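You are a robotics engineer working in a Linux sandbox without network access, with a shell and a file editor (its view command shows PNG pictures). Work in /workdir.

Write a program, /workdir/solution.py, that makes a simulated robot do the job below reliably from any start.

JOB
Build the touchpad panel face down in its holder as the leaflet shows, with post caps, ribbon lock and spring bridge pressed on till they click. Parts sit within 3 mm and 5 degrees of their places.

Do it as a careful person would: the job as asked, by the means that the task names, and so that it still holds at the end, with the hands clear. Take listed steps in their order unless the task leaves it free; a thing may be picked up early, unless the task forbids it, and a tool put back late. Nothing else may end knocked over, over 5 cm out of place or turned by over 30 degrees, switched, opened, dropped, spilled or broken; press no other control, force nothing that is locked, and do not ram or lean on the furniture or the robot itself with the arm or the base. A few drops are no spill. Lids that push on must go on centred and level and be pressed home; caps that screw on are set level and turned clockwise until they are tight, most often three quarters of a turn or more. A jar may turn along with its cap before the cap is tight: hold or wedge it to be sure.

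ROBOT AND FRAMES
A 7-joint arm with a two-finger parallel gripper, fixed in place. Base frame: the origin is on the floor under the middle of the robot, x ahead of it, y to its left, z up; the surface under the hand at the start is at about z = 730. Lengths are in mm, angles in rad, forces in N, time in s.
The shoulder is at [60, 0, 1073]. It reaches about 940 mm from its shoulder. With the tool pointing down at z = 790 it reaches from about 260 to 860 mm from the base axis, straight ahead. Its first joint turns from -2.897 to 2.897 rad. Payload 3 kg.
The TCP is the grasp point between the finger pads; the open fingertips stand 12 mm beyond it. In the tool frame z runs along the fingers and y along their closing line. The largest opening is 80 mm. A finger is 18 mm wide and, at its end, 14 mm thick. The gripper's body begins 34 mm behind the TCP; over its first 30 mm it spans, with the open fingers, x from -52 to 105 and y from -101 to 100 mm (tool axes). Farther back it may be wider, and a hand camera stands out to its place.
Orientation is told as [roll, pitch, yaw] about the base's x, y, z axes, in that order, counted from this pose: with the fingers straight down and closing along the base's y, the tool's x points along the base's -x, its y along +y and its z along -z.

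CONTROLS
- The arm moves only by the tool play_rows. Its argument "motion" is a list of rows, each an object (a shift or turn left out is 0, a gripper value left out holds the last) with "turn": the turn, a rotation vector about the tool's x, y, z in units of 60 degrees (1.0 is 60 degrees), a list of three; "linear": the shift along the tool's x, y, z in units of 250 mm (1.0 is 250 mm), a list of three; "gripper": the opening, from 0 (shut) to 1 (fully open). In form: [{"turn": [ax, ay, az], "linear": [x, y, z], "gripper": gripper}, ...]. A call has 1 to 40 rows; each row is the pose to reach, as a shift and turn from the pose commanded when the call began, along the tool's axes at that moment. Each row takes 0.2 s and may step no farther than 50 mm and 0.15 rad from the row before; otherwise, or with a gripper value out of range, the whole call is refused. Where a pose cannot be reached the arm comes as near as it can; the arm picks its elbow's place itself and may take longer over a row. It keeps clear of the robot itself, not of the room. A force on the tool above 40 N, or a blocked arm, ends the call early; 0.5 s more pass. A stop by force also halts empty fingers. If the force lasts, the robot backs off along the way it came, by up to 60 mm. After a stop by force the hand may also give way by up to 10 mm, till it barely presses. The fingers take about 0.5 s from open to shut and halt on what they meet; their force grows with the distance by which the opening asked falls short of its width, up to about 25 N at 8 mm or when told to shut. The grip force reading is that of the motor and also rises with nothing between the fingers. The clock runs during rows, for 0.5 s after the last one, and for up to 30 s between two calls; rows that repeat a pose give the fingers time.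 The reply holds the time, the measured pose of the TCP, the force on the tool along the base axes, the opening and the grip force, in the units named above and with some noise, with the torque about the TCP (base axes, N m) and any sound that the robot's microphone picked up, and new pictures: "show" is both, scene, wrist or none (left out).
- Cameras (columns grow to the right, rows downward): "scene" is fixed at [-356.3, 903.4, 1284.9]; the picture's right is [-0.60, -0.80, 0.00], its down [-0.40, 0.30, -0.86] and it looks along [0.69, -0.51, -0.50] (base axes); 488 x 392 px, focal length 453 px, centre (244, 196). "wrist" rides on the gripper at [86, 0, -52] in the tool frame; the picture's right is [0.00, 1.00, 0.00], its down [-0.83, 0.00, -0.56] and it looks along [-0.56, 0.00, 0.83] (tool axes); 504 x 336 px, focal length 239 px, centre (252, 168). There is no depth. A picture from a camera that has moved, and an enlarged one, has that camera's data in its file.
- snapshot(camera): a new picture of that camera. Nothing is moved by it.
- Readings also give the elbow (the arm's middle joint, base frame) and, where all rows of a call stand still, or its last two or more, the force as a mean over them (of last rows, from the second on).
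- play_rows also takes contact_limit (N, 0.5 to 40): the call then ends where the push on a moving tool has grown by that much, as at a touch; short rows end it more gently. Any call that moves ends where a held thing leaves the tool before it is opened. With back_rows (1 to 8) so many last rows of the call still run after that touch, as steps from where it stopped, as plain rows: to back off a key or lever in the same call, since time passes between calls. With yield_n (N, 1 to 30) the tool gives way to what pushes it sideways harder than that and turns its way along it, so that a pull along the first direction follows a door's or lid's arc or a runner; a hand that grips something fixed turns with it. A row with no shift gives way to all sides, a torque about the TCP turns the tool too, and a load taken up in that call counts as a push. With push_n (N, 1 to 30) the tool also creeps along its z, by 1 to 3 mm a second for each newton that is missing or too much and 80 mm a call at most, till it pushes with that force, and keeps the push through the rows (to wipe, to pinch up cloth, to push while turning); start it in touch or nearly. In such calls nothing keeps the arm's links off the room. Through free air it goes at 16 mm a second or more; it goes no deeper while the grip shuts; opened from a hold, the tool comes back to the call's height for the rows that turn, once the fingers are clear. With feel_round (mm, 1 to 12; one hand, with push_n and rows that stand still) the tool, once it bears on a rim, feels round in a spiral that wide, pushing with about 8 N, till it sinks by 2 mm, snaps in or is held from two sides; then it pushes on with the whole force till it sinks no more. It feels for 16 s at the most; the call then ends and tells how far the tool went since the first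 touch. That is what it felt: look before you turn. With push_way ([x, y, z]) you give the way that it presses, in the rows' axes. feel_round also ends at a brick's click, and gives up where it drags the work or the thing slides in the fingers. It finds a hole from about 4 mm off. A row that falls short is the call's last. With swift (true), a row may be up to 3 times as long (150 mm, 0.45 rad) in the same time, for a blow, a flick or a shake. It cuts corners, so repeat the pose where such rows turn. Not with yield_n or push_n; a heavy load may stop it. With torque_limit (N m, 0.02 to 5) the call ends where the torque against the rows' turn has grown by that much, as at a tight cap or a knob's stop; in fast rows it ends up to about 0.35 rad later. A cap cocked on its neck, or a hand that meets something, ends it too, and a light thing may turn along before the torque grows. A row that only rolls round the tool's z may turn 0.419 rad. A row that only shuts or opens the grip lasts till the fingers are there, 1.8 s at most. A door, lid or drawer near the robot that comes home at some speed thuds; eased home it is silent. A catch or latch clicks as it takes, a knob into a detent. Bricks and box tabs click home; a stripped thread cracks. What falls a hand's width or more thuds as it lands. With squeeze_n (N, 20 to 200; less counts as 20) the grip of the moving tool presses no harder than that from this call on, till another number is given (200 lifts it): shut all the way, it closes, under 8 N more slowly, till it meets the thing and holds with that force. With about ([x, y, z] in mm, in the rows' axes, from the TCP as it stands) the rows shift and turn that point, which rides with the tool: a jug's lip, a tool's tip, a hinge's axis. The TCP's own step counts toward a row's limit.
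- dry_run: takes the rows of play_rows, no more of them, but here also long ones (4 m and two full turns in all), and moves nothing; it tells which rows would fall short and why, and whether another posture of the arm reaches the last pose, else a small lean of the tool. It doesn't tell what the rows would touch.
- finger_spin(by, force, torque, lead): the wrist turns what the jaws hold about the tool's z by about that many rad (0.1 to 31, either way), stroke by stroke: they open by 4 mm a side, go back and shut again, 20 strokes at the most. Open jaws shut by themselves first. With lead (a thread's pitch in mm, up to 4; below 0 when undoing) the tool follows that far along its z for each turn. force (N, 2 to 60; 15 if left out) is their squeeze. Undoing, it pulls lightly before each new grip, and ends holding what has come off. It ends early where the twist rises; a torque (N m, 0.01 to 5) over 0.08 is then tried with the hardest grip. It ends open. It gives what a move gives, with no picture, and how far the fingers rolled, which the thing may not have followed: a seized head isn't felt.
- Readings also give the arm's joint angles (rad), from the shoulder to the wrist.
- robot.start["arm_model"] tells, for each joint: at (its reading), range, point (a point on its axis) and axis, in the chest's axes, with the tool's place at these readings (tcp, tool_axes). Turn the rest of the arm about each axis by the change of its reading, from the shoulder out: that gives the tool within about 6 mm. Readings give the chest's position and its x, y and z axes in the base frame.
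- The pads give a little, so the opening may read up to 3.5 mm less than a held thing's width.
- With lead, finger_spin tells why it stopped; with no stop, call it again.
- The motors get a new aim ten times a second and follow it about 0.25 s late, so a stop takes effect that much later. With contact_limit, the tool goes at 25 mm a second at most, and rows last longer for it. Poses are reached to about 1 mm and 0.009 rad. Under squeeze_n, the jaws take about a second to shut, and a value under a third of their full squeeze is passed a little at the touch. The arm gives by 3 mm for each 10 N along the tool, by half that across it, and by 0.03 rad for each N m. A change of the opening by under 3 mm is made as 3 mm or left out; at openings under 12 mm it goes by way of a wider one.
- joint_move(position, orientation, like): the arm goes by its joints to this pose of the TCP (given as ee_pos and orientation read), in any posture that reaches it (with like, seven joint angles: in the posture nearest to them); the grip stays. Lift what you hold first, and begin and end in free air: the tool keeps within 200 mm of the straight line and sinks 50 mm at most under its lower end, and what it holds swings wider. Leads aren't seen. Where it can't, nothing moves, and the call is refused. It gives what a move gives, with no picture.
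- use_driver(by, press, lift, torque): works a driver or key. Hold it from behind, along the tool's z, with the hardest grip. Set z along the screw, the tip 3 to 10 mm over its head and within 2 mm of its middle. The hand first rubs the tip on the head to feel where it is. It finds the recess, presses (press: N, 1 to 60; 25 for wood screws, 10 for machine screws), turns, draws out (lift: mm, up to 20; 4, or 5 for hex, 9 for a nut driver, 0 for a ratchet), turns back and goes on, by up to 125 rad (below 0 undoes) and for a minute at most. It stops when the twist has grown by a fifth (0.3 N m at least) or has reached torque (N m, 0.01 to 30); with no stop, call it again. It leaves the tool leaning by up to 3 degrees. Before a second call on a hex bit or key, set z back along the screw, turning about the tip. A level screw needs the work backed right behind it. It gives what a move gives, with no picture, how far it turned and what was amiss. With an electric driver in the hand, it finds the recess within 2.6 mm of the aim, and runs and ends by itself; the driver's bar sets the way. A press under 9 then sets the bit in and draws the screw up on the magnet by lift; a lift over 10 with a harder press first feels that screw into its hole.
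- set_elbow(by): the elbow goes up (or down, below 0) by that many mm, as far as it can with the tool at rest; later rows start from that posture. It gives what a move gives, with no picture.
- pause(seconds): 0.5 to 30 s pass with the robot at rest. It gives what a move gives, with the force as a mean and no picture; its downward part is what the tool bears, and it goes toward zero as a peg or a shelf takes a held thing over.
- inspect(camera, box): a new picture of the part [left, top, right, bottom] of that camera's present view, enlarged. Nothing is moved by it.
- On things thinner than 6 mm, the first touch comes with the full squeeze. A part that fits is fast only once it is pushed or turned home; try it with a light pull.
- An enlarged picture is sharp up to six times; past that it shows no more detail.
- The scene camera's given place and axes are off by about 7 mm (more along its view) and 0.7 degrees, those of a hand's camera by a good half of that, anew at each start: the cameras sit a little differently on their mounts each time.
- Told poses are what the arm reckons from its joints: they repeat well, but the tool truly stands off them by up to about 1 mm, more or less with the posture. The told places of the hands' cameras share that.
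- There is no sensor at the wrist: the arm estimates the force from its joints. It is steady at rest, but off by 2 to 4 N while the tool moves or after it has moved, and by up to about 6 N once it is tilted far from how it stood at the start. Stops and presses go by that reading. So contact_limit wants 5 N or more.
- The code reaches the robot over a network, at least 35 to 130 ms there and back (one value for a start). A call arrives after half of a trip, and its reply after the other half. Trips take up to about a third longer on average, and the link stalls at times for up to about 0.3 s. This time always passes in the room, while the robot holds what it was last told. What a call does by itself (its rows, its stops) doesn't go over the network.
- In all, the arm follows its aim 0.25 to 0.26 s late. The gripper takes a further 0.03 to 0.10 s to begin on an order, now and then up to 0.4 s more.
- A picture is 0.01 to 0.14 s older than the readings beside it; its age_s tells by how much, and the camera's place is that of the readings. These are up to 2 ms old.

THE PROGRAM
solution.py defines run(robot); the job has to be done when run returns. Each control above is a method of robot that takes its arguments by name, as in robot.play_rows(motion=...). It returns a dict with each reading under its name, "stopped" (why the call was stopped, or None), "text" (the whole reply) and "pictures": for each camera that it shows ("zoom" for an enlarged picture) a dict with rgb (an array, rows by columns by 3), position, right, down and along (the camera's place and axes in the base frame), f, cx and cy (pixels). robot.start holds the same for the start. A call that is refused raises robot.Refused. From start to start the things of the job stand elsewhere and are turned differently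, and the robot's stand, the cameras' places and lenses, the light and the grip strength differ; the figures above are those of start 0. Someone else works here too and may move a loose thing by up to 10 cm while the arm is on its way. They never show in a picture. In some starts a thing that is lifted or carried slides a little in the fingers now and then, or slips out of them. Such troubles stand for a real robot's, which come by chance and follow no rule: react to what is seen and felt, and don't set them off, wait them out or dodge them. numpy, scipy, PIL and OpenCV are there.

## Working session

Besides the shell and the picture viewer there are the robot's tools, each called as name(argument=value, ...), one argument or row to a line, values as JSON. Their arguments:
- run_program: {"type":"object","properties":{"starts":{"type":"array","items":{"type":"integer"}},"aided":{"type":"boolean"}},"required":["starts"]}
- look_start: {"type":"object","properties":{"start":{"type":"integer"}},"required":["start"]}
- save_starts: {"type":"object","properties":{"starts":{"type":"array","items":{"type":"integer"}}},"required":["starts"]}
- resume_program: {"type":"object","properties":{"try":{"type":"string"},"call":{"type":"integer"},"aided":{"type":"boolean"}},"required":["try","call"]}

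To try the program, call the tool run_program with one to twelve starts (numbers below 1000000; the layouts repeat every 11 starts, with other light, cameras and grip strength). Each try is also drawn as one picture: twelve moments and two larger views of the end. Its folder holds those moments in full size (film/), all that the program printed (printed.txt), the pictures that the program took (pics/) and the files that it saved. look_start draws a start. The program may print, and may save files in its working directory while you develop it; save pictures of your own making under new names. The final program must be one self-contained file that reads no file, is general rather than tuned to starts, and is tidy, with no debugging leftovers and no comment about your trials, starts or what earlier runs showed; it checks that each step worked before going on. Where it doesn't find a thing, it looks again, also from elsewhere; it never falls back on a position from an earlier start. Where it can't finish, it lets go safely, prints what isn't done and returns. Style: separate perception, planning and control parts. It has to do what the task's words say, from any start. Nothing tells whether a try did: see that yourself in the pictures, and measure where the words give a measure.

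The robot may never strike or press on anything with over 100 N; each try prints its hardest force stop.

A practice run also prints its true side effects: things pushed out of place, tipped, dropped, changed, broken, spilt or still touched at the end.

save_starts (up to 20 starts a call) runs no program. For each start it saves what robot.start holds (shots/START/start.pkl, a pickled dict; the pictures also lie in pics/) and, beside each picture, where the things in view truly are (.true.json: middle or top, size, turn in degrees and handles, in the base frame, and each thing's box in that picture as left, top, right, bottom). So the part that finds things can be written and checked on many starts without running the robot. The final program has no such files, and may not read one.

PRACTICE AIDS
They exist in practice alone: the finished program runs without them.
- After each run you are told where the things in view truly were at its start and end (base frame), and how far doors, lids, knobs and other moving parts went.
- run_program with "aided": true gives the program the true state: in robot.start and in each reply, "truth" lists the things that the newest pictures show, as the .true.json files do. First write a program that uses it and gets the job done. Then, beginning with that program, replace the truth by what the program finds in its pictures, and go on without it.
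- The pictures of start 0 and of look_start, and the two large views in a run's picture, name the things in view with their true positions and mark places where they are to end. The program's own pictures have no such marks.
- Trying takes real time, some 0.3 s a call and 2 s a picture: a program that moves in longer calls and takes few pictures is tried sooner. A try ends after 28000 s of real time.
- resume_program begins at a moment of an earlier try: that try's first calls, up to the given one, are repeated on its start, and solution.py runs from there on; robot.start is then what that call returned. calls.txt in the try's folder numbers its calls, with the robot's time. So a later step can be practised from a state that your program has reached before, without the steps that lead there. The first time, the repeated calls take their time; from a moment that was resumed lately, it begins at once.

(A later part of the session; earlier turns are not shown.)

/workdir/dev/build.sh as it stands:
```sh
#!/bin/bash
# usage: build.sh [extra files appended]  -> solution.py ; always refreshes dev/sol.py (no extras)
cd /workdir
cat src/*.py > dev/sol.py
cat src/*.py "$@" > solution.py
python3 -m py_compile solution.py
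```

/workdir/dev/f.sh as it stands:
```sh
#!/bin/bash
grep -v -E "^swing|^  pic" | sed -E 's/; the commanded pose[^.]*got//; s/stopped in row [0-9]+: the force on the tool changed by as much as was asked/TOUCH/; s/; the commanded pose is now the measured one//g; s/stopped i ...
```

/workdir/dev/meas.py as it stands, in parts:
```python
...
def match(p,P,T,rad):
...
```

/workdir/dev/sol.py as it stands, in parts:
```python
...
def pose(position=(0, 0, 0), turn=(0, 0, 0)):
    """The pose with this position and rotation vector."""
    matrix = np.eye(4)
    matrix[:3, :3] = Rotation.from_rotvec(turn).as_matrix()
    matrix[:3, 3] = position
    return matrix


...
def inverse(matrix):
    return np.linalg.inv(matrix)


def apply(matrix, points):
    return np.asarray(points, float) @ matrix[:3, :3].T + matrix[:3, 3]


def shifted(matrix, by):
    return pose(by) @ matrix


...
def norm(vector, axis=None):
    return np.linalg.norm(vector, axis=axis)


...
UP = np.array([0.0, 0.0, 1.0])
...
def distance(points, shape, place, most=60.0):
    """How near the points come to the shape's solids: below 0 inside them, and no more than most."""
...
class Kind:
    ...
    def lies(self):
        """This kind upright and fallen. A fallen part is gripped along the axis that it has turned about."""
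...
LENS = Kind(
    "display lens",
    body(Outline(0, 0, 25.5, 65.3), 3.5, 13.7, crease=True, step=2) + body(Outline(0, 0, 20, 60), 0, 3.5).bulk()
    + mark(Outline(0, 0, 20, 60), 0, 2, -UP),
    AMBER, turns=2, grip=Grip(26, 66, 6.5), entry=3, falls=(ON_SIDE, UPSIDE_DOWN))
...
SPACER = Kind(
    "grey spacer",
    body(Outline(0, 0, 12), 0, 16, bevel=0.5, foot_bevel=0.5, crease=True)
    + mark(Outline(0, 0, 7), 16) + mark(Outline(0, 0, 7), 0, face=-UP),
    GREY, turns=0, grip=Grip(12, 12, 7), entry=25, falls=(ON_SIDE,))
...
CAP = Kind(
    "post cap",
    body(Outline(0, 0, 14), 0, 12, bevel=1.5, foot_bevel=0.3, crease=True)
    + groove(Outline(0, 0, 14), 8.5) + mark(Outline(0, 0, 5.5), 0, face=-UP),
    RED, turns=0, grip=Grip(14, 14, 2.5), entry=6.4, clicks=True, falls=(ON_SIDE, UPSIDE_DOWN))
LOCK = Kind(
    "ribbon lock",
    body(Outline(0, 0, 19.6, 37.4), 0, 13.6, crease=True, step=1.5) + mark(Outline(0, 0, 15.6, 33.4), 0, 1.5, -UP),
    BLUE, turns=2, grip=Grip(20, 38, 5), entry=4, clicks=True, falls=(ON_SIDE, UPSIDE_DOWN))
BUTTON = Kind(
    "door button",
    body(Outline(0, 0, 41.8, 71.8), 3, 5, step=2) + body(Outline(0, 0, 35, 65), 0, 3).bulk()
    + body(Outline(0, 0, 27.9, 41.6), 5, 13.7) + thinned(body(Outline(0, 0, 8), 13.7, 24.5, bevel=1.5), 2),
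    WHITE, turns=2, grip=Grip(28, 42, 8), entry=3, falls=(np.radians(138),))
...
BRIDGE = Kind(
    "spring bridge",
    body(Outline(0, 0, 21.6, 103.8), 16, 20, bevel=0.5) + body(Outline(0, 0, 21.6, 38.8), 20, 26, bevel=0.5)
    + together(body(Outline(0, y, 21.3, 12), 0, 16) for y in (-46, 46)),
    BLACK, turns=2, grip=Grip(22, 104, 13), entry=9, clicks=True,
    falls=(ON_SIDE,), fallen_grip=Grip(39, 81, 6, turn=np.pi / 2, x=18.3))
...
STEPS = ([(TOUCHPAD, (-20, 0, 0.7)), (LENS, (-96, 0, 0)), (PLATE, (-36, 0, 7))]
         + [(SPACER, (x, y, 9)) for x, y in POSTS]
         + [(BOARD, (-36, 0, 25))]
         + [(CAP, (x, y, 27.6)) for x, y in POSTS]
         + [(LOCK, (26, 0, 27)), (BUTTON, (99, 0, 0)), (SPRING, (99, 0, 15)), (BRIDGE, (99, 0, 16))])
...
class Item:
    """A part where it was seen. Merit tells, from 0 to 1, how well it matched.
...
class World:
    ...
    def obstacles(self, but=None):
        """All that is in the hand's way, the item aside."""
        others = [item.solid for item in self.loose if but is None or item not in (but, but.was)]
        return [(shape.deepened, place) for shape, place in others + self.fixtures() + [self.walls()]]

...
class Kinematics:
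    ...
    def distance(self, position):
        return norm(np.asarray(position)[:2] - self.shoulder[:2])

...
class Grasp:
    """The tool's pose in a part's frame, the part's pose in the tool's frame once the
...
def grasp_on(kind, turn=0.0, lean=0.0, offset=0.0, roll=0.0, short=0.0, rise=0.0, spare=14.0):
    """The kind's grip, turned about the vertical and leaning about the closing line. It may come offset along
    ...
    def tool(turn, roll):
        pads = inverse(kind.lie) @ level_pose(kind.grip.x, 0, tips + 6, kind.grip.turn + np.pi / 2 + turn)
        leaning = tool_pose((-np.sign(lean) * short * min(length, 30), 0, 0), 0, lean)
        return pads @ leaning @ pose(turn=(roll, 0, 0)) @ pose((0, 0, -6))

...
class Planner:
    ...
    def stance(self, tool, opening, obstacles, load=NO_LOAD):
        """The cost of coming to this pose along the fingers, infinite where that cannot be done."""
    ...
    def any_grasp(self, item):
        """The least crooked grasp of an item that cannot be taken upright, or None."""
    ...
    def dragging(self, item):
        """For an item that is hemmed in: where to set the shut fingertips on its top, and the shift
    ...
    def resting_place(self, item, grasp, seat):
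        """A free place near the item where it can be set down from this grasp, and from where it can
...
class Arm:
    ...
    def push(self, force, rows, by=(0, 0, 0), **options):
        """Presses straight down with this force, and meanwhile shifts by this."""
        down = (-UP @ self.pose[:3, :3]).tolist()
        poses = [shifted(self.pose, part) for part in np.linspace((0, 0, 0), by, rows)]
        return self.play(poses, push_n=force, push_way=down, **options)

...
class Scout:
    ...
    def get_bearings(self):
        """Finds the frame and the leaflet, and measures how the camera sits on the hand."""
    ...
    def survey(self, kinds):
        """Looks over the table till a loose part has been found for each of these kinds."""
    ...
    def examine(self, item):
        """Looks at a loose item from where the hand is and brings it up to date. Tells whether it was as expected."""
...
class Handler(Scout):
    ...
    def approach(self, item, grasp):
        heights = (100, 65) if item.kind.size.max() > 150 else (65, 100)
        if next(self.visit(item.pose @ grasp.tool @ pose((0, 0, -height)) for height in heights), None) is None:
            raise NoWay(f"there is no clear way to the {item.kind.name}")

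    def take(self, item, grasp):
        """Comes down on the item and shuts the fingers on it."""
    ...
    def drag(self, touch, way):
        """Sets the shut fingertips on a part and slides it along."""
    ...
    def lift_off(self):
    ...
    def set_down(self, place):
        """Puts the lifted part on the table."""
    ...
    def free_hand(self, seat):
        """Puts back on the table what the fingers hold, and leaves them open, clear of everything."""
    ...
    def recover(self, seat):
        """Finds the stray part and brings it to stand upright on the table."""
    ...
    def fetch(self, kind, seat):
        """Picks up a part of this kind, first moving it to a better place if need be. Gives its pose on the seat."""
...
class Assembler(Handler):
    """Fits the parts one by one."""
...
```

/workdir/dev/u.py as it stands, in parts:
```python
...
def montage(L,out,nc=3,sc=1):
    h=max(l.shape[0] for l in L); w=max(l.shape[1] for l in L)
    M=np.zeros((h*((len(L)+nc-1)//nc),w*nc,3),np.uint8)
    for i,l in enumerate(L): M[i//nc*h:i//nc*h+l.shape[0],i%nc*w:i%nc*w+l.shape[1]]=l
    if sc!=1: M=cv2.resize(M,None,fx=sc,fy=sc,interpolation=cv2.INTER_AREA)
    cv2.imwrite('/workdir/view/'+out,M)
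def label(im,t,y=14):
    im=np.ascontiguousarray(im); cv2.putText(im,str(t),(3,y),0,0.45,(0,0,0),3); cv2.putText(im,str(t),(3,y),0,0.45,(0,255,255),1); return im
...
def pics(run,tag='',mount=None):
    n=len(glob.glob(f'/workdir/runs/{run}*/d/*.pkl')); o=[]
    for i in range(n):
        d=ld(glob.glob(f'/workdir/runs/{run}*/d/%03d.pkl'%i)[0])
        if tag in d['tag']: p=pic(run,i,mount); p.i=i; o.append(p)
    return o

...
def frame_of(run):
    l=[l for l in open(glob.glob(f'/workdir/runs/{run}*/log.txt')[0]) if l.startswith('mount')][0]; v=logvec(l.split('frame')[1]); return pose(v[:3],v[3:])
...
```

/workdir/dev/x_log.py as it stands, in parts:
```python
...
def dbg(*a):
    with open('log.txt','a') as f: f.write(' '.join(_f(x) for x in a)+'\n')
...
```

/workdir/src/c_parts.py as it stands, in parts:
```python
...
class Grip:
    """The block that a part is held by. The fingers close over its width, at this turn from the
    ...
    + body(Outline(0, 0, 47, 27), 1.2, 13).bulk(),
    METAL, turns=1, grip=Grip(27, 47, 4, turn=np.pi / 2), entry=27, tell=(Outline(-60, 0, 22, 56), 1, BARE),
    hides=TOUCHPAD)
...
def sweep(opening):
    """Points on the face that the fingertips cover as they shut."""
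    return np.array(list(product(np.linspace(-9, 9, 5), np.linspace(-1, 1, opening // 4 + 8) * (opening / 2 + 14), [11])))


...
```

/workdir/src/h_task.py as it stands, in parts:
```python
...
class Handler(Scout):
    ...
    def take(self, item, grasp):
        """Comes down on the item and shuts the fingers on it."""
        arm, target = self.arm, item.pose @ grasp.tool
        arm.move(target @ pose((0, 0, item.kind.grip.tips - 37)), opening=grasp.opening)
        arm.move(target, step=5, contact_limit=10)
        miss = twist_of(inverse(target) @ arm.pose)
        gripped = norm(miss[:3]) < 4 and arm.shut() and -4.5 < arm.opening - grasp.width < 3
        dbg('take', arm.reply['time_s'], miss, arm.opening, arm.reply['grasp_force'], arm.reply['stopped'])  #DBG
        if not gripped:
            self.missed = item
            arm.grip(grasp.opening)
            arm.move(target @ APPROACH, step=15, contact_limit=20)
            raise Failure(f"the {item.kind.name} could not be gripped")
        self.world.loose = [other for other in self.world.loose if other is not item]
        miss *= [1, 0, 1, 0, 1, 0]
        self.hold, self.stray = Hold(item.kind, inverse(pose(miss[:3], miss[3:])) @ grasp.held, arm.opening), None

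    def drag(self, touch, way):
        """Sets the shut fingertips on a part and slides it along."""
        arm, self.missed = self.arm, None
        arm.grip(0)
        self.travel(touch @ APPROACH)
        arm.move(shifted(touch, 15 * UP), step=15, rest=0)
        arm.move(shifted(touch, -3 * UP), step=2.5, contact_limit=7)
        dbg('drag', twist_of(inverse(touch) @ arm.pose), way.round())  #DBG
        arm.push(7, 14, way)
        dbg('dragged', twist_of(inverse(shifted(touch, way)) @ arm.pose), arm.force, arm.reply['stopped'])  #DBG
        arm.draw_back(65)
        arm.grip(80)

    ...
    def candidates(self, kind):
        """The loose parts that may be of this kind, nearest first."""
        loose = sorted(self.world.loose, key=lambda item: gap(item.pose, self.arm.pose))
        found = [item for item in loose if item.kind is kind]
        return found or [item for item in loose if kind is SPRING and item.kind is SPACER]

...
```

resume_program(
  try="021_start64",
  call=575,
  aided=true,
)

```text
start 64: the program ran to its end; ended at 1215 s after 217 calls; force stops 0; side effects: none; picture: runs/022_start64/film.png
truly, at the start (base frame, mm): display lens middle [11.0, 614.0, 737.0], turned -17.0 degrees; touchpad middle [672.0, 293.0, 745.0], turned 163.0 degrees; backing plate middle [257.0, 766.0, 736.0], turned 51.0 degrees; circuit board middle [164.0, 562.0, 742.0], turned 141.0 degrees; grey spacer middle [114.0, 481.0, 738.0], turned 175.0 degrees; grey spacer middle [417.0, 229.0, 738.0], turned -21.0 degrees; grey spacer middle [133.0, 429.0, 738.0], turned 105.0 degrees; door button middle [559.0, 473.0, 742.0], turned 97.0 degrees; button spring middle [344.0, 217.0, 738.0], turned 120.0 degrees; post cap middle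 [511.0, 262.0, 736.0], turned -64.0 degrees; post cap middle [382.0, 310.0, 736.0], turned 127.0 degrees; post cap middle [236.0, 381.0, 736.0], turned -178.0 degrees; ribbon lock middle [526.0, 92.0, 737.0], turned -1.0 degrees; spring bridge middle [718.0, 101.0, 743.0], turned -166.0 degrees; blue plug middle [-14.0, 711.0, 736.0], turned -45.0 degrees; blue plug middle [-45.0, 742.0, 736.0], turned -45.0 degrees
truly, at the end (base frame, mm): display lens middle [294.0, 405.0, 745.0], turned -30.0 degrees; touchpad middle [359.0, 366.0, 757.0], turned -30.0 degrees; backing plate middle [346.0, 375.0, 754.0], turned -30.0 degrees; circuit board middle [344.0, 373.0, 777.0], turned -30.0 degrees; grey spacer middle [398.0, 295.0, 755.0], turned 139.0 degrees; door button middle [559.0, 473.0, 742.0], turned 97.0 degrees; button spring middle [344.0, 217.0, 738.0], turned 120.0 degrees; post cap middle [397.0, 293.0, 771.0], turned -5.0 degrees; post cap middle [292.0, 453.0, 776.0], turned 89.0 degrees; post cap middle [250.0, 379.0, 766.0], turned -178.0 degrees; post cap middle [439.0, 367.0, 782.0], turned 130.0 degrees; ribbon lock middle [365.0, 264.0, 737.0], turned -115.0 degrees; spring bridge middle [718.0, 101.0, 743.0], turned -166.0 degrees; panel frame middle [377.0, 357.0, 759.0], turned -30.0 degrees
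Trouble: something is in the way of the ribbon lock.
Trouble: the ribbon lock could not be gripped.
Trouble: the ribbon lock could not be gripped.
Trouble: the ribbon lock could not be gripped.
Trouble: the ribbon lock could not be gripped.
Trouble: the ribbon lock could not be gripped.
Trouble: the ribbon lock could not be gripped.
Trouble: the ribbon lock could not be gripped.
Stopped: the ribbon lock could not be fitted. Not fitted: ribbon lock.
```

```bash
cd /workdir/runs/022_start64 && grep -v "^combed\|^stock" log.txt | ../../dev/f.sh 170 | head -40
```

```text
mount [85.2 -0.4 -53.4|-0.476 -0.467 1.513] frame [419.8 434.3 735.7|0.000 0.000 -0.785]
leaflet [2.6 196.6 0.0|0.000 0.000 0.027] [-807.314 -248.028] [542.231 424.351]
STEP ribbon lock 26, 0, 27 921.8
placed [0.0 -0.0 2.0|0.000 0.000 0.000] 0.0 0 0.0 0.0 0 T16.8 -56.9 -22.5 yaw -0 tilt 0
placed [-0.3 0.9 4.7|-0.000 -0.000 0.001] 0.44 264 1.0 0.0 0 T16.8 -56.9 -22.5 yaw -0 tilt 0
identified [ 78. -28.  10.] 0.0 0.74 0.92, 203, 0.82, 1.0, 6.6 T-0.2 0.0 1.1 yaw -0 tilt 0
recover [1.57, 0.0, -12.0, 0.0, 0.0, 0.0, 12.0], 3.4 False
soft 40.1 [ 3.2  4.1 -0.9] 
take 971.0 [-0.0 -0.6 -0.1|0.001 0.001 0.007] 39.7 41.0 None
set down [5.6 0.3 -49.7|-0.009 0.013 -0.008] [  80. -120.   -6.] 0.0
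FAIL something is in the way of the ribbon lock
set down [-0.3 0.5 -6.9|-0.002 0.001 -0.002] [  80. -160.   -6.] 0.0
identified [  82. -160.    1.] 0.0 0.82 0.91, 264, 0.96, 1.0, 45.5 T0.3 0.6 0.6 yaw -0 tilt 0
recover [3.14, 0.0, 0.0, 0.0, 0.0, 0.0, 12.0], 1.0 False
fetch ribbon lock  [  82. -160.    0.]
again ribbon lock 16 [0.3, 0.99, [0.99, 1.  , 1.  , 1.  , 1.  , 4.5 ], 0.3, 0.98, [0.98, 1.  , 1.  , 1.  , 1.  , 4.49]]
examined ribbon lock [-0.0 0.3 0.0|0.000 0.000 0.001] True T0.6 0.5 0.5 yaw -0 tilt 0
take 1028.2 [0.5 0.8 -12.2|-0.016 -0.004 0.007] 33.8 0.1 TOUCH
FAIL the ribbon lock could not be gripped
leaflet [2.8 196.1 0.0|0.000 0.000 0.028] [-807.708 -248.028] [544.407 424.351]
fetch ribbon lock  [  82. -160.    0.]
again ribbon lock 16 [0.9, 0.91, [0.91, 1.  , 1.  , 1.  , 1.  , 4.5 ], 0.9, 0.91, [0.91, 1.  , 1.  , 1.  , 1.  , 4.5 ]]
examined ribbon lock [0.6 0.7 0.0|0.000 0.000 0.002] True T0.6 0.2 0.5 yaw -0 tilt 0
take 1057.5 [0.3 0.3 -12.9|-0.004 0.000 -0.001] 34.0 0.0 TOUCH
FAIL the ribbon lock could not be gripped
leaflet [2.5 196.3 0.0|0.000 0.000 0.027] [-807.708 -248.076] [544.407 424.351]
fetch ribbon lock  [  82. -160.    0.]
again ribbon lock 16 [0.8, 0.91, [0.91, 1.  , 1.  , 1.  , 1.  , 4.5 ], 0.8, 0.91, [0.91, 1.  , 1.  , 1.  , 1.  , 4.5 ]]
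examined ribbon lock [0.6 0.6 0.0|0.000 0.000 0.002] True T0.3 0.3 0.5 yaw -0 tilt 0
take 1087.9 [0.5 0.7 -12.9|-0.011 -0.005 -0.001] 34.0 0.0 TOUCH
FAIL the ribbon lock could not be gripped
leaflet [2.6 196.4 0.0|0.000 0.000 0.028] [-807.708 -248.076] [544.407 424.351]
fetch ribbon lock  [  82. -160.    0.]
again ribbon lock 16 [0.9, 0.95, [0.95, 1.  , 1.  , 1.  , 1.  , 4.49], 0.9, 0.93, [0.93, 1.  , 1.  , 1.  , 1.  , 4.49]]
examined ribbon lock [0.2 0.9 0.0|0.000 0.000 0.002] True T0.6 0.4 0.5 yaw -0 tilt 0
take 1116.9 [-0.1 0.4 -12.4|-0.012 -0.005 -0.002] 33.8 0.0 TOUCH
FAIL the ribbon lock could not be gripped
leaflet [2.6 196.2 0.0|0.000 0.000 0.027] [-807.793 -248.187] [544.407 424.351]
fetch ribbon lock  [  82. -160.    0.]
again ribbon lock 16 [0.3, 1.0, [1.  , 1.  , 1.  , 1.  , 1.  , 4.49], 0.3, 1.0, [1.  , 1.  , 1.  , 1.  , 1.  , 4.49]]
```

```bash
cd /workdir/dev && python3 - <<'E'
from u import *
P=pics('022_start64'); a=[p for p in P if p.d['tag']=='close']
L=[a[0],a[2]]+[p for p in P if p.d['tag']=='survey' and p.d['t']>1030][2:3]+[P[-1]]
montage([label(p.rgb[:,:,::-1],(p.i,p.d['tag'])) for p in L],'a.png',2)
F=frame_of('022_start64')
for p in L: print(p.i,[(t['name'],apply(inverse(F),t['centre']).round().tolist(),t['tilt']) for t in p.d['truth'] if t['name'] in('panel frame','circuit board')])
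E
```

```text
6 [('circuit board', [-34.0, -1.0, 37.0], 0), ('panel frame', [1.0, -1.0, 17.0], 0)]
9 [('circuit board', [-34.0, -1.0, 37.0], 0), ('panel frame', [1.0, -1.0, 17.0], 0)]
17 [('circuit board', [-10.0, -98.0, 41.0], 7), ('panel frame', [24.0, -86.0, 23.0], 7)]
51 [('circuit board', [-10.0, -97.0, 41.0], 7), ('panel frame', [24.0, -85.0, 23.0], 7)]
```

View /workdir/view/a.png

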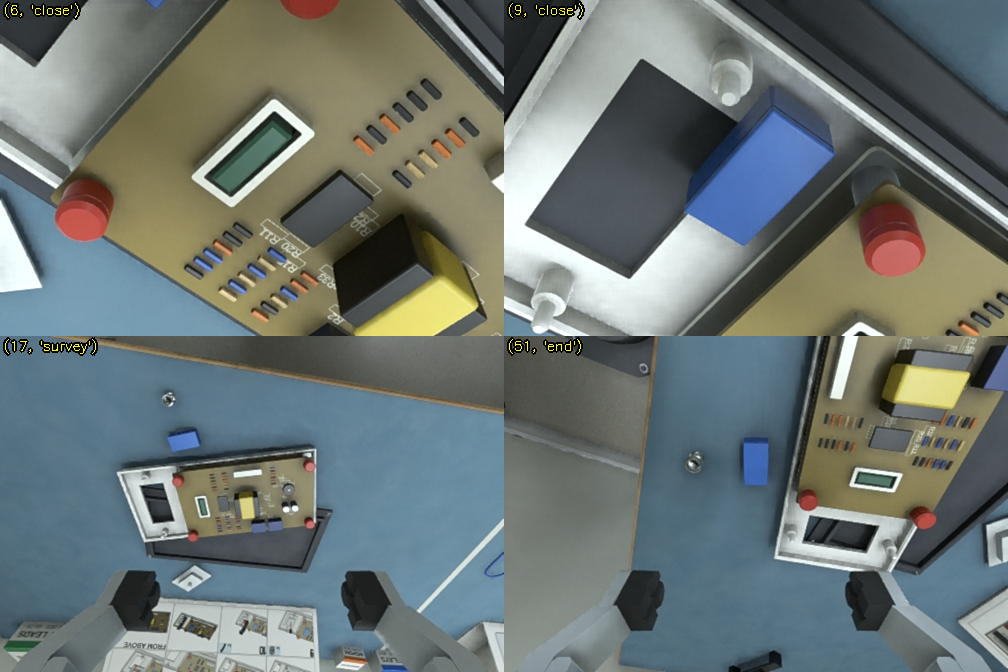

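```bash
cd /workdir/runs && python3 - <<'E'
import glob,re,numpy as np,collections
D=collections.defaultdict(list)
for f in sorted(glob.glob('01[678]_start*/log.txt')+glob.glob('021_start*/log.txt')):
    kind='';L=open(f).read().split('\n')
    for i,l in enumerate(L):
        if l.startswith('STEP'): kind=l.split('(')[0][5:]
        m=re.match(r'take \S+ \[.*\] ([\d.]+)',l)
        if m and not L[i+1].startswith('FAIL'): D[kind].append(float(m.group(1)))
for k,v in D.items():
    v=np.sort(v); g=np.split(v,np.where(np.diff(v)>0.8)[0]+1); print(k,[(len(x),float(x[0]),float(x[-1])) for x in g])
E
```

```text
touchpad  [(1, 0.0, 0.0), (39, 6.2, 6.7), (3, 23.1, 23.6)]
display lens  [(2, 0.0, 0.0), (38, 24.8, 25.8), (3, 65.2, 65.5)]
backing plate  [(82, 27.4, 27.8), (5, 47.5, 47.7)]
grey spacer  [(1, 0.0, 0.0), (3, 8.6, 9.1), (170, 10.5, 11.8), (1, 15.8, 15.8)]
circuit board  [(1, 0.0, 0.0), (38, 31.6, 32.0)]
post cap  [(1, 11.5, 11.5), (181, 12.4, 13.8)]
ribbon lock  [(1, 0.0, 0.0), (32, 18.9, 19.7), (7, 36.7, 37.4)]
door button  [(30, 26.8, 27.4), (1, 41.0, 41.0)]
button spring  [(33, 12.4, 13.0)]
spring bridge  [(30, 21.1, 21.6)]
 [(12, 6.3, 6.7), (105, 10.8, 13.2), (12, 19.1, 19.5), (11, 21.2, 21.6), (1, 23.5, 23.5), (12, 24.8, 25.4), (27, 27.0, 27.8), (11, 31.6, 32.0), (2, 34.3, 34.4), (1, 36.8, 36.8), (2, 47.6, 47.8)]
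```

```bash
cd /workdir && python3 - <<'E'
def sub(f,a,b,n=1):
    s=open('src/'+f).read(); assert s.count(a)>=1,(f,a[:60]); assert n!=1 or s.count(a)==1,(f,a[:60],s.count(a)); open('src/'+f,'w').write(s.replace(a,b))
sub('c_parts.py','Grip(27, 47, 4,','Grip(28, 48, 4,')
sub('c_parts.py','''    return np.array(list(product(np.linspace(-9, 9, 5), np.linspace(-1, 1, opening // 4 + 8) * (opening / 2 + 14), [11])))''',
'''    along, across = np.linspace(-9, 9, 9), np.linspace(-1, 1, opening // 2 + 15) * (opening / 2 + 14)
    return np.array(list(product(along, across, [11])))''')
sub('h_task.py','arm.opening - grasp.width < 3','arm.opening - grasp.width < 1.2')
E
dev/build.sh dev/x_log.py dev/x_resume.py
```

```text
(no output)
```

resume_program(
  try="021_start64",
  call=575,
  aided=true,
)

```text
start 64: the program ran to its end; ended at 1038 s after 79 calls; force stops 0; side effects: none; picture: runs/023_start64/film.png
truly, at the start (base frame, mm): display lens middle [11.0, 614.0, 737.0], turned -17.0 degrees; touchpad middle [672.0, 293.0, 745.0], turned 163.0 degrees; backing plate middle [257.0, 766.0, 736.0], turned 51.0 degrees; circuit board middle [164.0, 562.0, 742.0], turned 141.0 degrees; grey spacer middle [114.0, 481.0, 738.0], turned 175.0 degrees; grey spacer middle [417.0, 229.0, 738.0], turned -21.0 degrees; grey spacer middle [133.0, 429.0, 738.0], turned 105.0 degrees; door button middle [559.0, 473.0, 742.0], turned 97.0 degrees; button spring middle [344.0, 217.0, 738.0], turned 120.0 degrees; post cap middle [511.0, 262.0, 736.0], turned -64.0 degrees; post cap middle [382.0, 310.0, 736.0], turned 127.0 degrees; post cap middle [236.0, 381.0, 736.0], turned -178.0 degrees; ribbon lock middle [526.0, 92.0, 737.0], turned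 -1.0 degrees; spring bridge middle [718.0, 101.0, 743.0], turned -166.0 degrees; blue plug middle [-14.0, 711.0, 736.0], turned -45.0 degrees; blue plug middle [-45.0, 742.0, 736.0], turned -45.0 degrees
truly, at the end (base frame, mm): backing plate middle [395.0, 460.0, 750.0], turned -45.0 degrees; circuit board middle [396.0, 460.0, 773.0], turned -45.0 degrees; door button middle [559.0, 473.0, 742.0], turned 97.0 degrees; button spring middle [344.0, 217.0, 738.0], turned 120.0 degrees; post cap middle [425.0, 369.0, 770.0], turned -24.0 degrees; post cap middle [366.0, 550.0, 770.0], turned 74.0 degrees; post cap middle [305.0, 489.0, 770.0], turned 167.0 degrees; post cap middle [486.0, 430.0, 770.0], turned 115.0 degrees; ribbon lock middle [440.0, 416.0, 770.0], turned -45.0 degrees; spring bridge middle [718.0, 101.0, 743.0], turned -166.0 degrees; panel frame middle [421.0, 434.0, 753.0], turned -45.0 degrees; leaflet middle [627.0, 641.0, 863.0], turned -43.0 degrees
The touchpad panel is built.
```

```bash
cd /workdir/runs/023_start64 && grep -v "^combed\|^stock" log.txt | ../../dev/f.sh 170 | head -30
```

```text
mount [85.2 -0.4 -53.4|-0.476 -0.467 1.513] frame [419.8 434.3 735.7|0.000 0.000 -0.785]
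leaflet [2.5 196.4 0.0|0.000 0.000 0.028] [-807.715 -248.091] [541.693 424.351]
STEP ribbon lock 26, 0, 27 921.4
placed [0.0 -0.0 2.0|0.000 0.000 0.000] 0.0 0 0.0 0.0 0 T16.8 -56.9 -22.5 yaw -0 tilt 0
placed [-0.4 1.0 4.5|-0.000 0.001 0.001] 0.43 264 1.0 0.0 0 T16.8 -56.9 -22.5 yaw -0 tilt 0
identified [ 78. -28.  10.] 0.0 0.73 0.9, 203, 0.81, 1.0, 6.7 T-0.3 0.2 1.0 yaw -0 tilt 0
recover [1.57, 0.0, -6.0, 0.06, 0.0, 3.0, 12.0], 4.5 False
soft 37.0 [-0.1  0.1  0.1] 
take 975.1 [0.2 0.8 -0.8|-0.001 0.000 0.001] 36.8 40.0 None
set down [0.2 0.0 -0.9|-0.002 0.004 0.001] [  80. -120.   -6.] 0.0
identified [  80. -120.    1.] 0.0 0.8 0.88, 264, 0.98, 1.0, 44.7 T0.4 0.7 0.8 yaw -0 tilt 0
recover [3.14, 0.0, 0.0, 0.0, 0.0, 0.0, 12.0], 0.6 False
fetch ribbon lock  [  80. -120.    0.]
again ribbon lock 16 [0.2, 0.91, [0.93, 0.98, 1.  , 1.  , 1.  , 4.5 ], 0.2, 0.9, [0.92, 0.98, 1.  , 1.  , 1.  , 4.5 ]]
examined ribbon lock [0.0 0.2 0.0|0.000 0.000 -0.002] True T0.5 0.8 0.5 yaw -0 tilt 0
soft 19.3 [ 0.  -0.2  0. ] 
take 1020.2 [-0.2 -0.1 -0.7|0.000 0.000 -0.003] 18.9 41.2 None
held [-0.0 0.1 0.0|-0.002 -0.006 0.001] 1.0 69 T-1.0 0.2 -0.5 yaw -1 tilt 0
held [0.3 0.1 -0.1|0.000 0.001 -0.001] 1.0 69 T-1.0 0.0 -0.6 yaw 0 tilt 0
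local frame [1.1 -1.4 -0.1|-0.000 0.000 -0.001] 0.74 23
hover 1026.1 [-0.2 0.3 6.6|0.001 0.004 0.003] F [0.6, -0.2, 0.6] 18.9  
lower 1027.8 [-0.2 -0.5 1.2|0.001 0.004 0.003] F [0.2, -0.3, 0.0] 18.9 TOUCH
push 1030.0 [-0.0 -1.5 -0.3|-0.000 0.004 0.004] F [-4.9, -6.6, 27.4] 18.9  heard: snap
placed [0.3 -1.3 0.6|0.003 0.000 0.001] 1.0 107 1.0 0.87 0 T2.0 1.9 0.6 yaw 0 tilt 0
END 1038.0
```

```bash
cd /workdir && cat > dev/x_exp.py <<'E'

def _exp(A):
    A.get_bearings(); A.survey(k for k,_ in A.steps); W,pl,arm=A.world,A.planner,A.arm
    seat={k:W.frame@pose(s) for k,s in STEPS}
    for kind,grip in ((BRIDGE,Grip(39,81,24.5,turn=np.pi/2)),(BUTTON,Grip(42,81,9,turn=np.pi/2)),(LOCK,None),(CAP,None)):
      try:
        dbg('STEP',kind.name,(0,0,0),arm.reply['time_s'])
        A.fetch(kind,seat[kind]); h=A.hold; g=Grasp(inverse(h.pose),h.pose,h.opening,h.opening+8); A.lift_off()
        it=Item(kind,arm.pose@h.pose)
        if grip:
            ly=kind.lies[1]; p=pl.resting_place(Item(ly,it.pose@ly.lie),Grasp(inverse(ly.lie)@g.tool,h.pose@ly.lie,g.width,g.opening),seat[kind]); place=p@inverse(ly.lie)
        else: place=pl.resting_place(it,g,seat[kind])
        A.set_down(place); arm.grip(80); A.stray=None; it=Item(kind,place); W.loose.append(it); A.approach(it,g); A.examine(it)
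        if grip:
            k2=replace(kind,grip=grip); ob=W.obstacles(it); best=(0,)
            for turn in (0,np.pi):
                G=[(l,grasp_on(k2,turn,l)) for l in np.arange(-15,16)*.05]; G=[x for x in G if pl.stance(it.pose@x[1].tool,x[1].opening,ob)<8]
                if G and G[-1][0]-G[0][0]>best[0]: best=(G[-1][0]-G[0][0],G[0][1],G[-1][1])
            dbg('knock',best[0]); t=it.pose@best[2].tool@best[1].held; t=shifted(t,(W.table_z-apply(t,kind.shape.skin)[:,2].min())*UP)
            A.approach(it,best[1]); A.take(it,best[1]); A.lift_off(); A.set_down(t); arm.grip(80)
        else:
            A.drag(*pl.dragging(it)); W.loose.remove(it); A.stray=it
        A.recover(seat[kind])
      except Exception: dbg('FAIL',_tb.format_exc()[-300:]); A.free_hand(W.frame); A.stray=None
Assembler.assemble=_exp
E
dev/build.sh dev/x_log.py dev/x_exp.py
```

```text
(no output)
```

run_program(
  starts=[8,9],
  aided=true,
)

```text
start 8: the program ran to its end; ended at 424 s after 237 calls; force stops 1, the hardest at 40 N; side effects: none; picture: runs/024_start8/film.png
truly, at the start (base frame, mm): display lens middle [462.0, 498.0, 737.0], turned 158.0 degrees; touchpad middle [648.0, -140.0, 745.0], turned 161.0 degrees; backing plate middle [663.0, 397.0, 736.0], turned -170.0 degrees; circuit board middle [483.0, 345.0, 742.0], turned -86.0 degrees; grey spacer middle [455.0, -117.0, 738.0], turned -112.0 degrees; grey spacer middle [476.0, -177.0, 738.0], turned -133.0 degrees; grey spacer middle [439.0, 113.0, 738.0], turned 57.0 degrees; grey spacer middle [482.0, -6.0, 738.0], turned 120.0 degrees; door button middle [543.0, -130.0, 742.0], turned 170.0 degrees; button spring middle [777.0, 45.0, 738.0], turned -52.0 degrees; post cap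 middle [525.0, 15.0, 736.0], turned 66.0 degrees; post cap middle [483.0, -211.0, 736.0], turned 89.0 degrees; post cap middle [545.0, 101.0, 736.0], turned -120.0 degrees; post cap middle [776.0, 133.0, 736.0], turned -79.0 degrees; ribbon lock middle [508.0, 152.0, 737.0], turned 172.0 degrees; spring bridge middle [638.0, -268.0, 743.0], turned -71.0 degrees
truly, at the end (base frame, mm): display lens middle [462.0, 498.0, 737.0], turned 158.0 degrees; touchpad middle [648.0, -140.0, 745.0], turned 161.0 degrees; backing plate middle [663.0, 397.0, 736.0], turned -170.0 degrees; circuit board middle [483.0, 345.0, 742.0], turned -86.0 degrees; grey spacer middle [455.0, -117.0, 738.0], turned -112.0 degrees; grey spacer middle [476.0, -177.0, 738.0], turned -133.0 degrees; grey spacer middle [439.0, 113.0, 738.0], turned 57.0 degrees; grey spacer middle [482.0, -6.0, 738.0], turned 120.0 degrees; door button middle [729.0, -249.0, 742.0], turned -128.0 degrees; button spring middle [777.0, 45.0, 738.0], turned -52.0 degrees; post cap middle [525.0, 15.0, 736.0], turned 66.0 degrees; post cap middle [483.0, -211.0, 736.0], turned 89.0 degrees; post cap middle [556.0, 94.0, 736.0], turned -122.0 degrees; post cap middle [776.0, 133.0, 736.0], turned -79.0 degrees; ribbon lock middle [514.0, 135.0, 737.0], turned 173.0 degrees; spring bridge middle [608.0, -270.0, 743.0], turned -178.0 degrees
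The touchpad panel is built.

start 9: the program ran to its end; ended at 268 s after 146 calls; force stops 1, the hardest at 72 N; side effects: none; picture: runs/024_start9/film.png
truly, at the start (base frame, mm): display lens middle [11.0, 614.0, 737.0], turned -17.0 degrees; touchpad middle [672.0, 293.0, 745.0], turned 163.0 degrees; backing plate middle [257.0, 766.0, 736.0], turned 51.0 degrees; circuit board middle [164.0, 562.0, 742.0], turned 141.0 degrees; grey spacer middle [114.0, 481.0, 738.0], turned 175.0 degrees; grey spacer middle [417.0, 229.0, 738.0], turned -21.0 degrees; grey spacer middle [133.0, 429.0, 738.0], turned 105.0 degrees; grey spacer middle [571.0, 209.0, 738.0], turned -120.0 degrees; door button middle [559.0, 473.0, 742.0], turned 97.0 degrees; button spring middle [344.0, 217.0, 738.0], turned 120.0 degrees; post cap middle [511.0, 262.0, 736.0], turned -64.0 degrees; post cap middle [382.0, 310.0, 736.0], turned 127.0 degrees; post cap middle [236.0, 381.0, 736.0], turned -178.0 degrees; ribbon lock middle [526.0, 92.0, 737.0], turned -1.0 degrees; spring bridge middle [718.0, 101.0, 743.0], turned -166.0 degrees; panel frame middle [420.0, 434.0, 753.0], turned -45.0 degrees
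truly, at the end (base frame, mm): display lens middle [11.0, 614.0, 737.0], turned -17.0 degrees; touchpad middle [672.0, 293.0, 745.0], turned 163.0 degrees; backing plate middle [257.0, 766.0, 736.0], turned 51.0 degrees; circuit board middle [164.0, 562.0, 742.0], turned 141.0 degrees; grey spacer middle [114.0, 481.0, 738.0], turned 175.0 degrees; grey spacer middle [417.0, 229.0, 738.0], turned -21.0 degrees; grey spacer middle [133.0, 429.0, 738.0], turned 105.0 degrees; grey spacer middle [571.0, 209.0, 738.0], turned -120.0 degrees; door button middle [632.0, 138.0, 742.0], turned 67.0 degrees; post cap middle [382.0, 310.0, 736.0], turned 127.0 degrees; post cap middle [236.0, 381.0, 736.0], turned -178.0 degrees; post cap middle [576.0, 111.0, 736.0], turned 58.0 degrees; ribbon lock middle [540.0, 88.0, 737.0], turned -2.0 degrees; spring bridge middle [689.0, 138.0, 743.0], turned -162.0 degrees; panel frame middle [420.0, 434.0, 753.0], turned -45.0 degrees
The touchpad panel is built.
```

```bash
cd /workdir/runs/ && for r in 024_start8 024_start9; do sed -n '/^STEP/,$p' $r/log.txt | grep -v "^combed\|^stock\|^again\|^exam\|^fetch" | ../dev/f.sh 150 | head -60; done
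```

```text
STEP spring bridge 0, 0, 0 44.2
soft 21.7 [ 0.1 -0.2  0. ] 
take 67.7 [-0.4 0.0 0.0|0.002 0.007 0.007] 21.4 37.1 None
set down [-0.6 -0.2 0.2|0.004 0.000 0.006] [400. -20.  -6.] 0.0
knock 1.1
soft 39.4 [ 0.1 -0.4 -0.4] 
take 95.8 [0.5 0.1 -0.6|-0.001 0.000 0.004] 39.1 36.9 None
set down [0.2 -0.1 -0.9|-0.003 0.001 -0.007] [384.   2.   3.] 1.1
identified [394. -11.   5.] 1.57 0.65 0.91, 337, 0.59, 1.0, 60.0 T0.1 -0.7 0.4 yaw -175 tilt 90
recover [0.0, 0.0, 0.0, 0.0, 0.0, 0.0, 12.0], 0.9 False
soft 39.7 [-0.1 -0.2 -0.3] 
take 154.3 [0.4 -0.1 0.3|0.000 -0.001 0.002] 39.4 36.5 None
set down [-0.2 0.0 -0.7|0.002 0.003 0.003] [379. -27.   5.] 1.57
identified [380. -40.   5.] 1.57 0.67 0.94, 316, 0.58, 1.0, 60.0 T0.3 -0.2 0.9 yaw -174 tilt 90
recover tip False
soft 39.4 [-0.1  0.   0.3] 
take 195.8 [-0.4 -0.0 0.4|-0.000 -0.001 -0.002] 39.1 37.4 None
set down [-0.1 0.5 -0.9|0.003 -0.005 0.001] [380. -48.  -2.] 0.37
identified [380. -46.   7.] 0.0 0.73 0.86, 302, 0.85, 1.0, 60.0 T0.3 -0.6 0.7 yaw -0 tilt 0
recover [0.0, 0.0, 0.0, 0.0, 0.0, 0.0, 12.0], 0.9 False
STEP door button 0, 0, 0 225.7
soft 27.3 [-0.1 -0.1  0. ] 
take 239.9 [0.5 -0.1 0.2|0.000 0.003 -0.003] 27.0 36.9 None
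set down [-0.2 0.3 -2.7|-0.002 -0.001 0.003] [380.  60.  -6.] 0.0
knock 1.2
soft 41.5 [-1.7 -1.6  0.4] 
take 268.2 [-0.0 0.6 -2.9|0.001 0.004 -0.001] 41.2 36.2 None
set down [-0.5 0.1 -0.2|-0.001 0.001 0.003] [369.  69.  12.] 1.2
identified [359.  76.   6.] 0.0 0.81 0.89, 392, 0.92, 1.0, 60.0 T-0.7 0.2 0.7 yaw 0 tilt 0
recover [3.14, 0.0, 0.0, 0.0, 0.0, 0.0, 12.0], 0.6 False
STEP ribbon lock 0, 0, 0 295.8
soft 19.5 [ 0.1  0.  -0.1] 
take 311.6 [0.3 0.0 -0.2|0.000 0.002 -0.002] 19.2 38.1 None
set down [0.0 0.8 0.0|-0.000 0.000 0.002] [ -40. -140.   -6.] 0.0
drag [-0.4 0.2 -1.3|0.002 0.000 0.005] [ -0. -20.   0.]
dragged [0.8 0.2 -1.3|-0.000 0.002 0.003] [-1.   2.9  7.2] None
identified [ -25. -140.    1.] 0.0 0.78 0.87, 264, 0.96, 1.0, 38.8 T0.4 -0.0 0.9 yaw 0 tilt 0
recover [3.14, 0.0, 0.0, 0.0, 0.0, 0.0, 12.0], 0.9 False
STEP post cap 0, 0, 0 359.1
soft 12.7 [-1.  -0.7  0. ] stopped in row 1: the force on the tool passed its limit at 40 N the readings are from after the stop
take 373.7 [-0.0 0.3 -0.9|0.002 -0.000 -0.000] 12.4 37.5 None
set down [-0.0 0.3 0.5|-0.005 -0.002 -0.000] [  -0. -100.   -6.] 0.0
drag [-0.8 0.1 -0.9|0.002 -0.000 -0.000] [ -0. -20.   0.]
dragged [2.1 1.0 -0.7|-0.002 0.004 -0.004] [-0.5  5.3  5.5] None
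identified [ 17. -98.   0.] 0.0 0.77 0.92, 178, 0.91, 1.0, 23.4 T0.9 0.4 0.6 yaw 0 tilt 0
recover [-1.57, 0.0, 0.0, 0.0, 0.0, 0.0, 12.0], 0.6 False
END 423.8
STEP spring bridge 0, 0, 0 46.8
soft 21.7 [-0.1 -0.1 -0.1] 
take 69.6 [0.4 -0.2 -0.1|-0.000 -0.002 -0.001] 21.4 36.2 None
FAIL                                                                                                                                                 ~
ValueError: matmul: Input operand 0 does not have enough dimensions has 0, gufunc core with signature n?,k,k,m?->n?,m? requires 1

set down [0.3 0.1 -0.1|0.000 0.002 0.004] [400. -20.  -6.] 0.0
STEP door button 0, 0, 0 114.1
soft 27.3 [-0.1 -0.2  0.1] 
take 123.2 [0.1 -0.6 -0.5|-0.002 0.002 0.002] 27.0 36.0 None
set down [-0.1 0.7 -20.4|-0.000 -0.004 -0.000] [340.   0.  -6.] 0.0
FAIL ip80; A.stray=None; it=Itemkind,place; W.loose.appendit; A.approachit,g; A.examineit
    ~~~~~~~~~~^^^^^^^
  File "solution.py", line 1884, in set_down
    raise Failuref"something is in the way of the {self.hold.kind.name}"
<run_path>.Failure: something is in the way of the door button

set down [0.2 0.2 -0.6|0.002 -0.002 0.002] [360. -60.  -6.] 0.0
STEP ribbon lock 0, 0, 0 147.2
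soft 19.5 [0.  0.1 0. ] 
take 158.2 [-0.5 -0.6 0.4|0.002 0.001 -0.002] 19.2 37.1 None
set down [-0.3 -0.3 -0.2|0.002 0.001 -0.004] [ 320. -160.   -6.] 0.0
drag [-0.4 0.4 -1.3|0.000 0.000 0.002] [ 14. -14.   0.]
dragged [1.2 0.3 -2.6|0.002 0.007 0.003] [-0.2 -1.1  2.3] stopped in row 14: the force on the tool passed its limit at 72 N the readings are from afte
identified [ 330. -160.    1.] 0.0 0.89 0.98, 264, 1.0, 1.0, 43.3 T-0.5 -0.3 0.8 yaw -0 tilt 0
recover [3.14, 0.0, 0.0, 0.0, 0.0, 0.0, 12.0], 0.9 False
STEP post cap 0, 0, 0 204.4
soft 13.3 [ 0.   0.1 -0.1] 
take 220.2 [-0.4 0.1 0.0|0.002 0.003 -0.000] 13.0 36.9 None
set down [0.2 0.2 0.0|0.002 -0.000 -0.002] [ 320. -120.   -6.] 0.0
drag [0.1 -0.1 -0.6|0.003 0.000 0.001] [ 14. -14.   0.]
dragged [1.9 1.5 -0.5|0.000 0.003 -0.000] [-5.5  4.   9.3] None
identified [ 338. -119.   -0.] 0.0 0.73 0.87, 178, 0.92, 1.0, 25.6 T0.0 -0.7 0.5 yaw 0 tilt 0
recover [-0.78, 0.0, 0.0, 0.0, 0.0, 0.0, 12.0], 0.8 False
END 268.3
```

```bash
cd /workdir && python3 - <<'E'
def sub(f,a,b,n=1):
    s=open('src/'+f).read(); assert s.count(a)>=1,(f,a[:60]); assert n!=1 or s.count(a)==1,(f,a[:60],s.count(a)); open('src/'+f,'w').write(s.replace(a,b))
sub('h_task.py','''        arm.push(7, 14, way)
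''','''        arm.push(4, min(int(norm(way)), 40), way, contact_limit=12)
''')
E
cat > dev/x_exp2.py <<'E'

def _exp(A):
    A.get_bearings(); A.survey(k for k,_ in A.steps); W,pl,arm=A.world,A.planner,A.arm
    for kind in (LOCK,CAP,SPACER,LENS):
      it=min(A.candidates(kind),key=lambda i:A.kinematics.distance(i.pose[:3,3]))
      for n in range(4):
        try:
          dbg('STEP',kind.name,(0,0,0),arm.reply['time_s']); g=pl.any_grasp(it); A.approach(it,g); A.examine(it)
          t,w=pl.dragging(it); w=apply(pose(turn=(0,0,n*np.pi/2*1.1)),w)*.7; A.drag(t,w)
        except Exception: dbg('FAIL',_tb.format_exc()[-100:]); A.free_hand(W.frame); break
Assembler.assemble=_exp
E
dev/build.sh dev/x_log.py dev/x_exp2.py
```

```text
(no output)
```

run_program(
  starts=[9],
  aided=true,
)

```text
start 9: the program ran to its end; ended at 362 s after 199 calls; force stops 1, the hardest at 40 N; side effects: none; picture: runs/025_start9/film.png
truly, at the start (base frame, mm): display lens middle [11.0, 614.0, 737.0], turned -17.0 degrees; touchpad middle [672.0, 293.0, 745.0], turned 163.0 degrees; backing plate middle [257.0, 766.0, 736.0], turned 51.0 degrees; circuit board middle [164.0, 562.0, 742.0], turned 141.0 degrees; grey spacer middle [114.0, 481.0, 738.0], turned 175.0 degrees; grey spacer middle [417.0, 229.0, 738.0], turned -21.0 degrees; grey spacer middle [133.0, 429.0, 738.0], turned 105.0 degrees; grey spacer middle [571.0, 209.0, 738.0], turned -120.0 degrees; door button middle [559.0, 473.0, 742.0], turned 97.0 degrees; button spring middle [344.0, 217.0, 738.0], turned 120.0 degrees; post cap middle [511.0, 262.0, 736.0], turned -64.0 degrees; post cap middle [382.0, 310.0, 736.0], turned 127.0 degrees; post cap middle [236.0, 381.0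, 736.0], turned -178.0 degrees; ribbon lock middle [526.0, 92.0, 737.0], turned -1.0 degrees; spring bridge middle [718.0, 101.0, 743.0], turned -166.0 degrees; panel frame middle [420.0, 434.0, 753.0], turned -45.0 degrees
truly, at the end (base frame, mm): display lens middle [13.0, 612.0, 737.0], turned -17.0 degrees; backing plate middle [257.0, 766.0, 736.0], turned 51.0 degrees; circuit board middle [164.0, 562.0, 742.0], turned 141.0 degrees; grey spacer middle [114.0, 481.0, 738.0], turned 175.0 degrees; grey spacer middle [133.0, 429.0, 738.0], turned 105.0 degrees; door button middle [559.0, 473.0, 742.0], turned 97.0 degrees; button spring middle [343.0, 217.0, 738.0], turned 120.0 degrees; post cap middle [227.0, 385.0, 736.0], turned -178.0 degrees; blue plug middle [-14.0, 711.0, 736.0], turned -45.0 degrees; blue plug middle [-45.0, 742.0, 736.0], turned -45.0 degrees; blue lead middle [35.0, 791.0, 733.0]; black plug middle [-78.0, 775.0, 736.0], turned -45.0 degrees; black lead middle [-29.0, 855.0, 733.0]
The touchpad panel is built.
```

```bash
cd /workdir/runs/ && for r in 025_start9; do sed -n '/^STEP/,$p' $r/log.txt | grep -E "^(dragged|FAIL|examined)" | ../dev/f.sh 110 | head -60; done; grep -A8 "INJECT door" 021_start60/log.txt | grep swing | head -2
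```

```text
examined ribbon lock [-0.1 0.3 0.0|0.000 0.000 0.011] True T0.4 -0.4 0.5 yaw -1 tilt 0
dragged [9.7 -0.1 -1.2|0.000 0.000 0.002] [-0.7 -2.3  1. ] TOUCH
examined ribbon lock [-0.6 0.2 0.0|0.000 0.000 -0.001] True T-0.3 -0.3 0.5 yaw -1 tilt 0
dragged [-2.0 -12.4 -1.0|0.000 0.002 -0.001] [ 0.3 -1.7  1.2] TOUCH
examined ribbon lock [-0.4 0.5 0.0|0.000 0.000 0.002] True T-0.7 0.2 0.5 yaw -1 tilt 0
dragged [-0.4 1.5 -1.1|-0.001 -0.000 0.004] [ 0.4 -0.4  4.4] None
examined ribbon lock [3.3 -1.9 0.0|0.000 0.000 0.003] True T-0.3 0.3 0.5 yaw -1 tilt 0
dragged [-0.1 -0.7 -1.1|-0.007 0.004 -0.005] [0.6 0.5 4.6] None
examined post cap [0.1 -0.2 0.0|0.000 0.000 0.000] True T0.4 -0.4 0.3 yaw 0 tilt 0
dragged [14.0 -0.5 -0.8|-0.002 -0.003 0.002] [-0.1 -0.8  0.4] stopped in row 1: the force on the tool passed i
examined post cap [-0.4 -0.1 0.0|0.000 0.000 0.000] True T0.3 0.0 0.3 yaw 0 tilt 0
dragged [0.1 -0.9 -0.7|0.002 -0.002 0.001] [-2.1 -4.7  3.5] None
examined post cap [9.2 -5.2 0.0|0.000 0.000 0.000] False T0.5 0.2 0.3 yaw 0 tilt 0
dragged [0.2 -0.3 -0.4|-0.000 0.002 0.002] [ 0.9 -2.9  4.5] None
examined post cap [5.0 11.2 0.0|0.000 0.000 0.000] False T0.2 0.4 0.3 yaw 0 tilt 0
dragged [0.5 0.6 -0.5|0.000 -0.002 0.002] [1.  0.4 4. ] None
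examined button spring [0.6 0.0 -0.0|0.000 0.000 0.000] False T0.7 0.2 0.3 yaw 0 tilt 0
dragged [6.6 0.9 -0.6|0.002 -0.004 0.001] [-1.2 -1.4  0.8] TOUCH
examined button spring [0.2 -0.5 0.0|0.000 0.000 0.000] True T0.2 0.4 0.3 yaw 0 tilt 0
dragged [-1.3 -9.9 -0.6|-0.003 -0.000 0.006] [ 0.2 -0.9 -1.1] TOUCH
examined button spring [0.9 -0.2 0.0|0.000 0.000 0.000] True T0.5 -0.2 0.3 yaw 0 tilt 0
dragged [-0.5 0.6 -2.4|0.002 -0.002 -0.001] [ 2.  -0.3  3.1] None
examined button spring [-0.4 1.5 0.0|0.000 0.000 0.000] True T-0.0 0.2 0.3 yaw 0 tilt 0
dragged [0.0 2.1 -2.1|-0.007 -0.002 0.004] [-0.4  2.6  5.6] None
examined display lens [-0.6 0.3 0.0|0.000 0.000 0.005] True T0.0 -0.1 0.5 yaw -0 tilt 0
dragged [1.0 1.2 -0.8|-0.003 0.004 -0.005] [-1.8  2.4  2.8] None
examined display lens [-11.0 6.1 0.0|0.000 0.000 0.003] False T0.2 -0.1 0.5 yaw -1 tilt 0
dragged [0.7 -0.2 -1.0|0.000 0.000 0.002] [-1.6 -3.9  4.8] None
examined display lens [-4.4 -8.1 0.0|0.000 0.000 -0.000] False T1.7 4.4 0.5 yaw -1 tilt 0
dragged [-0.9 -0.2 -1.0|-0.000 -0.002 -0.000] [ 4.4 -2.4  5.3] None
examined display lens [12.5 -7.3 0.0|0.000 0.000 -0.004] False T-0.3 -0.1 0.5 yaw -0 tilt 0
dragged [-1.4 3.8 -1.0|-0.008 0.003 0.002] [2.5 2.8 4.1] None
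swing 827.6 None 
swing 831.1 None 
```

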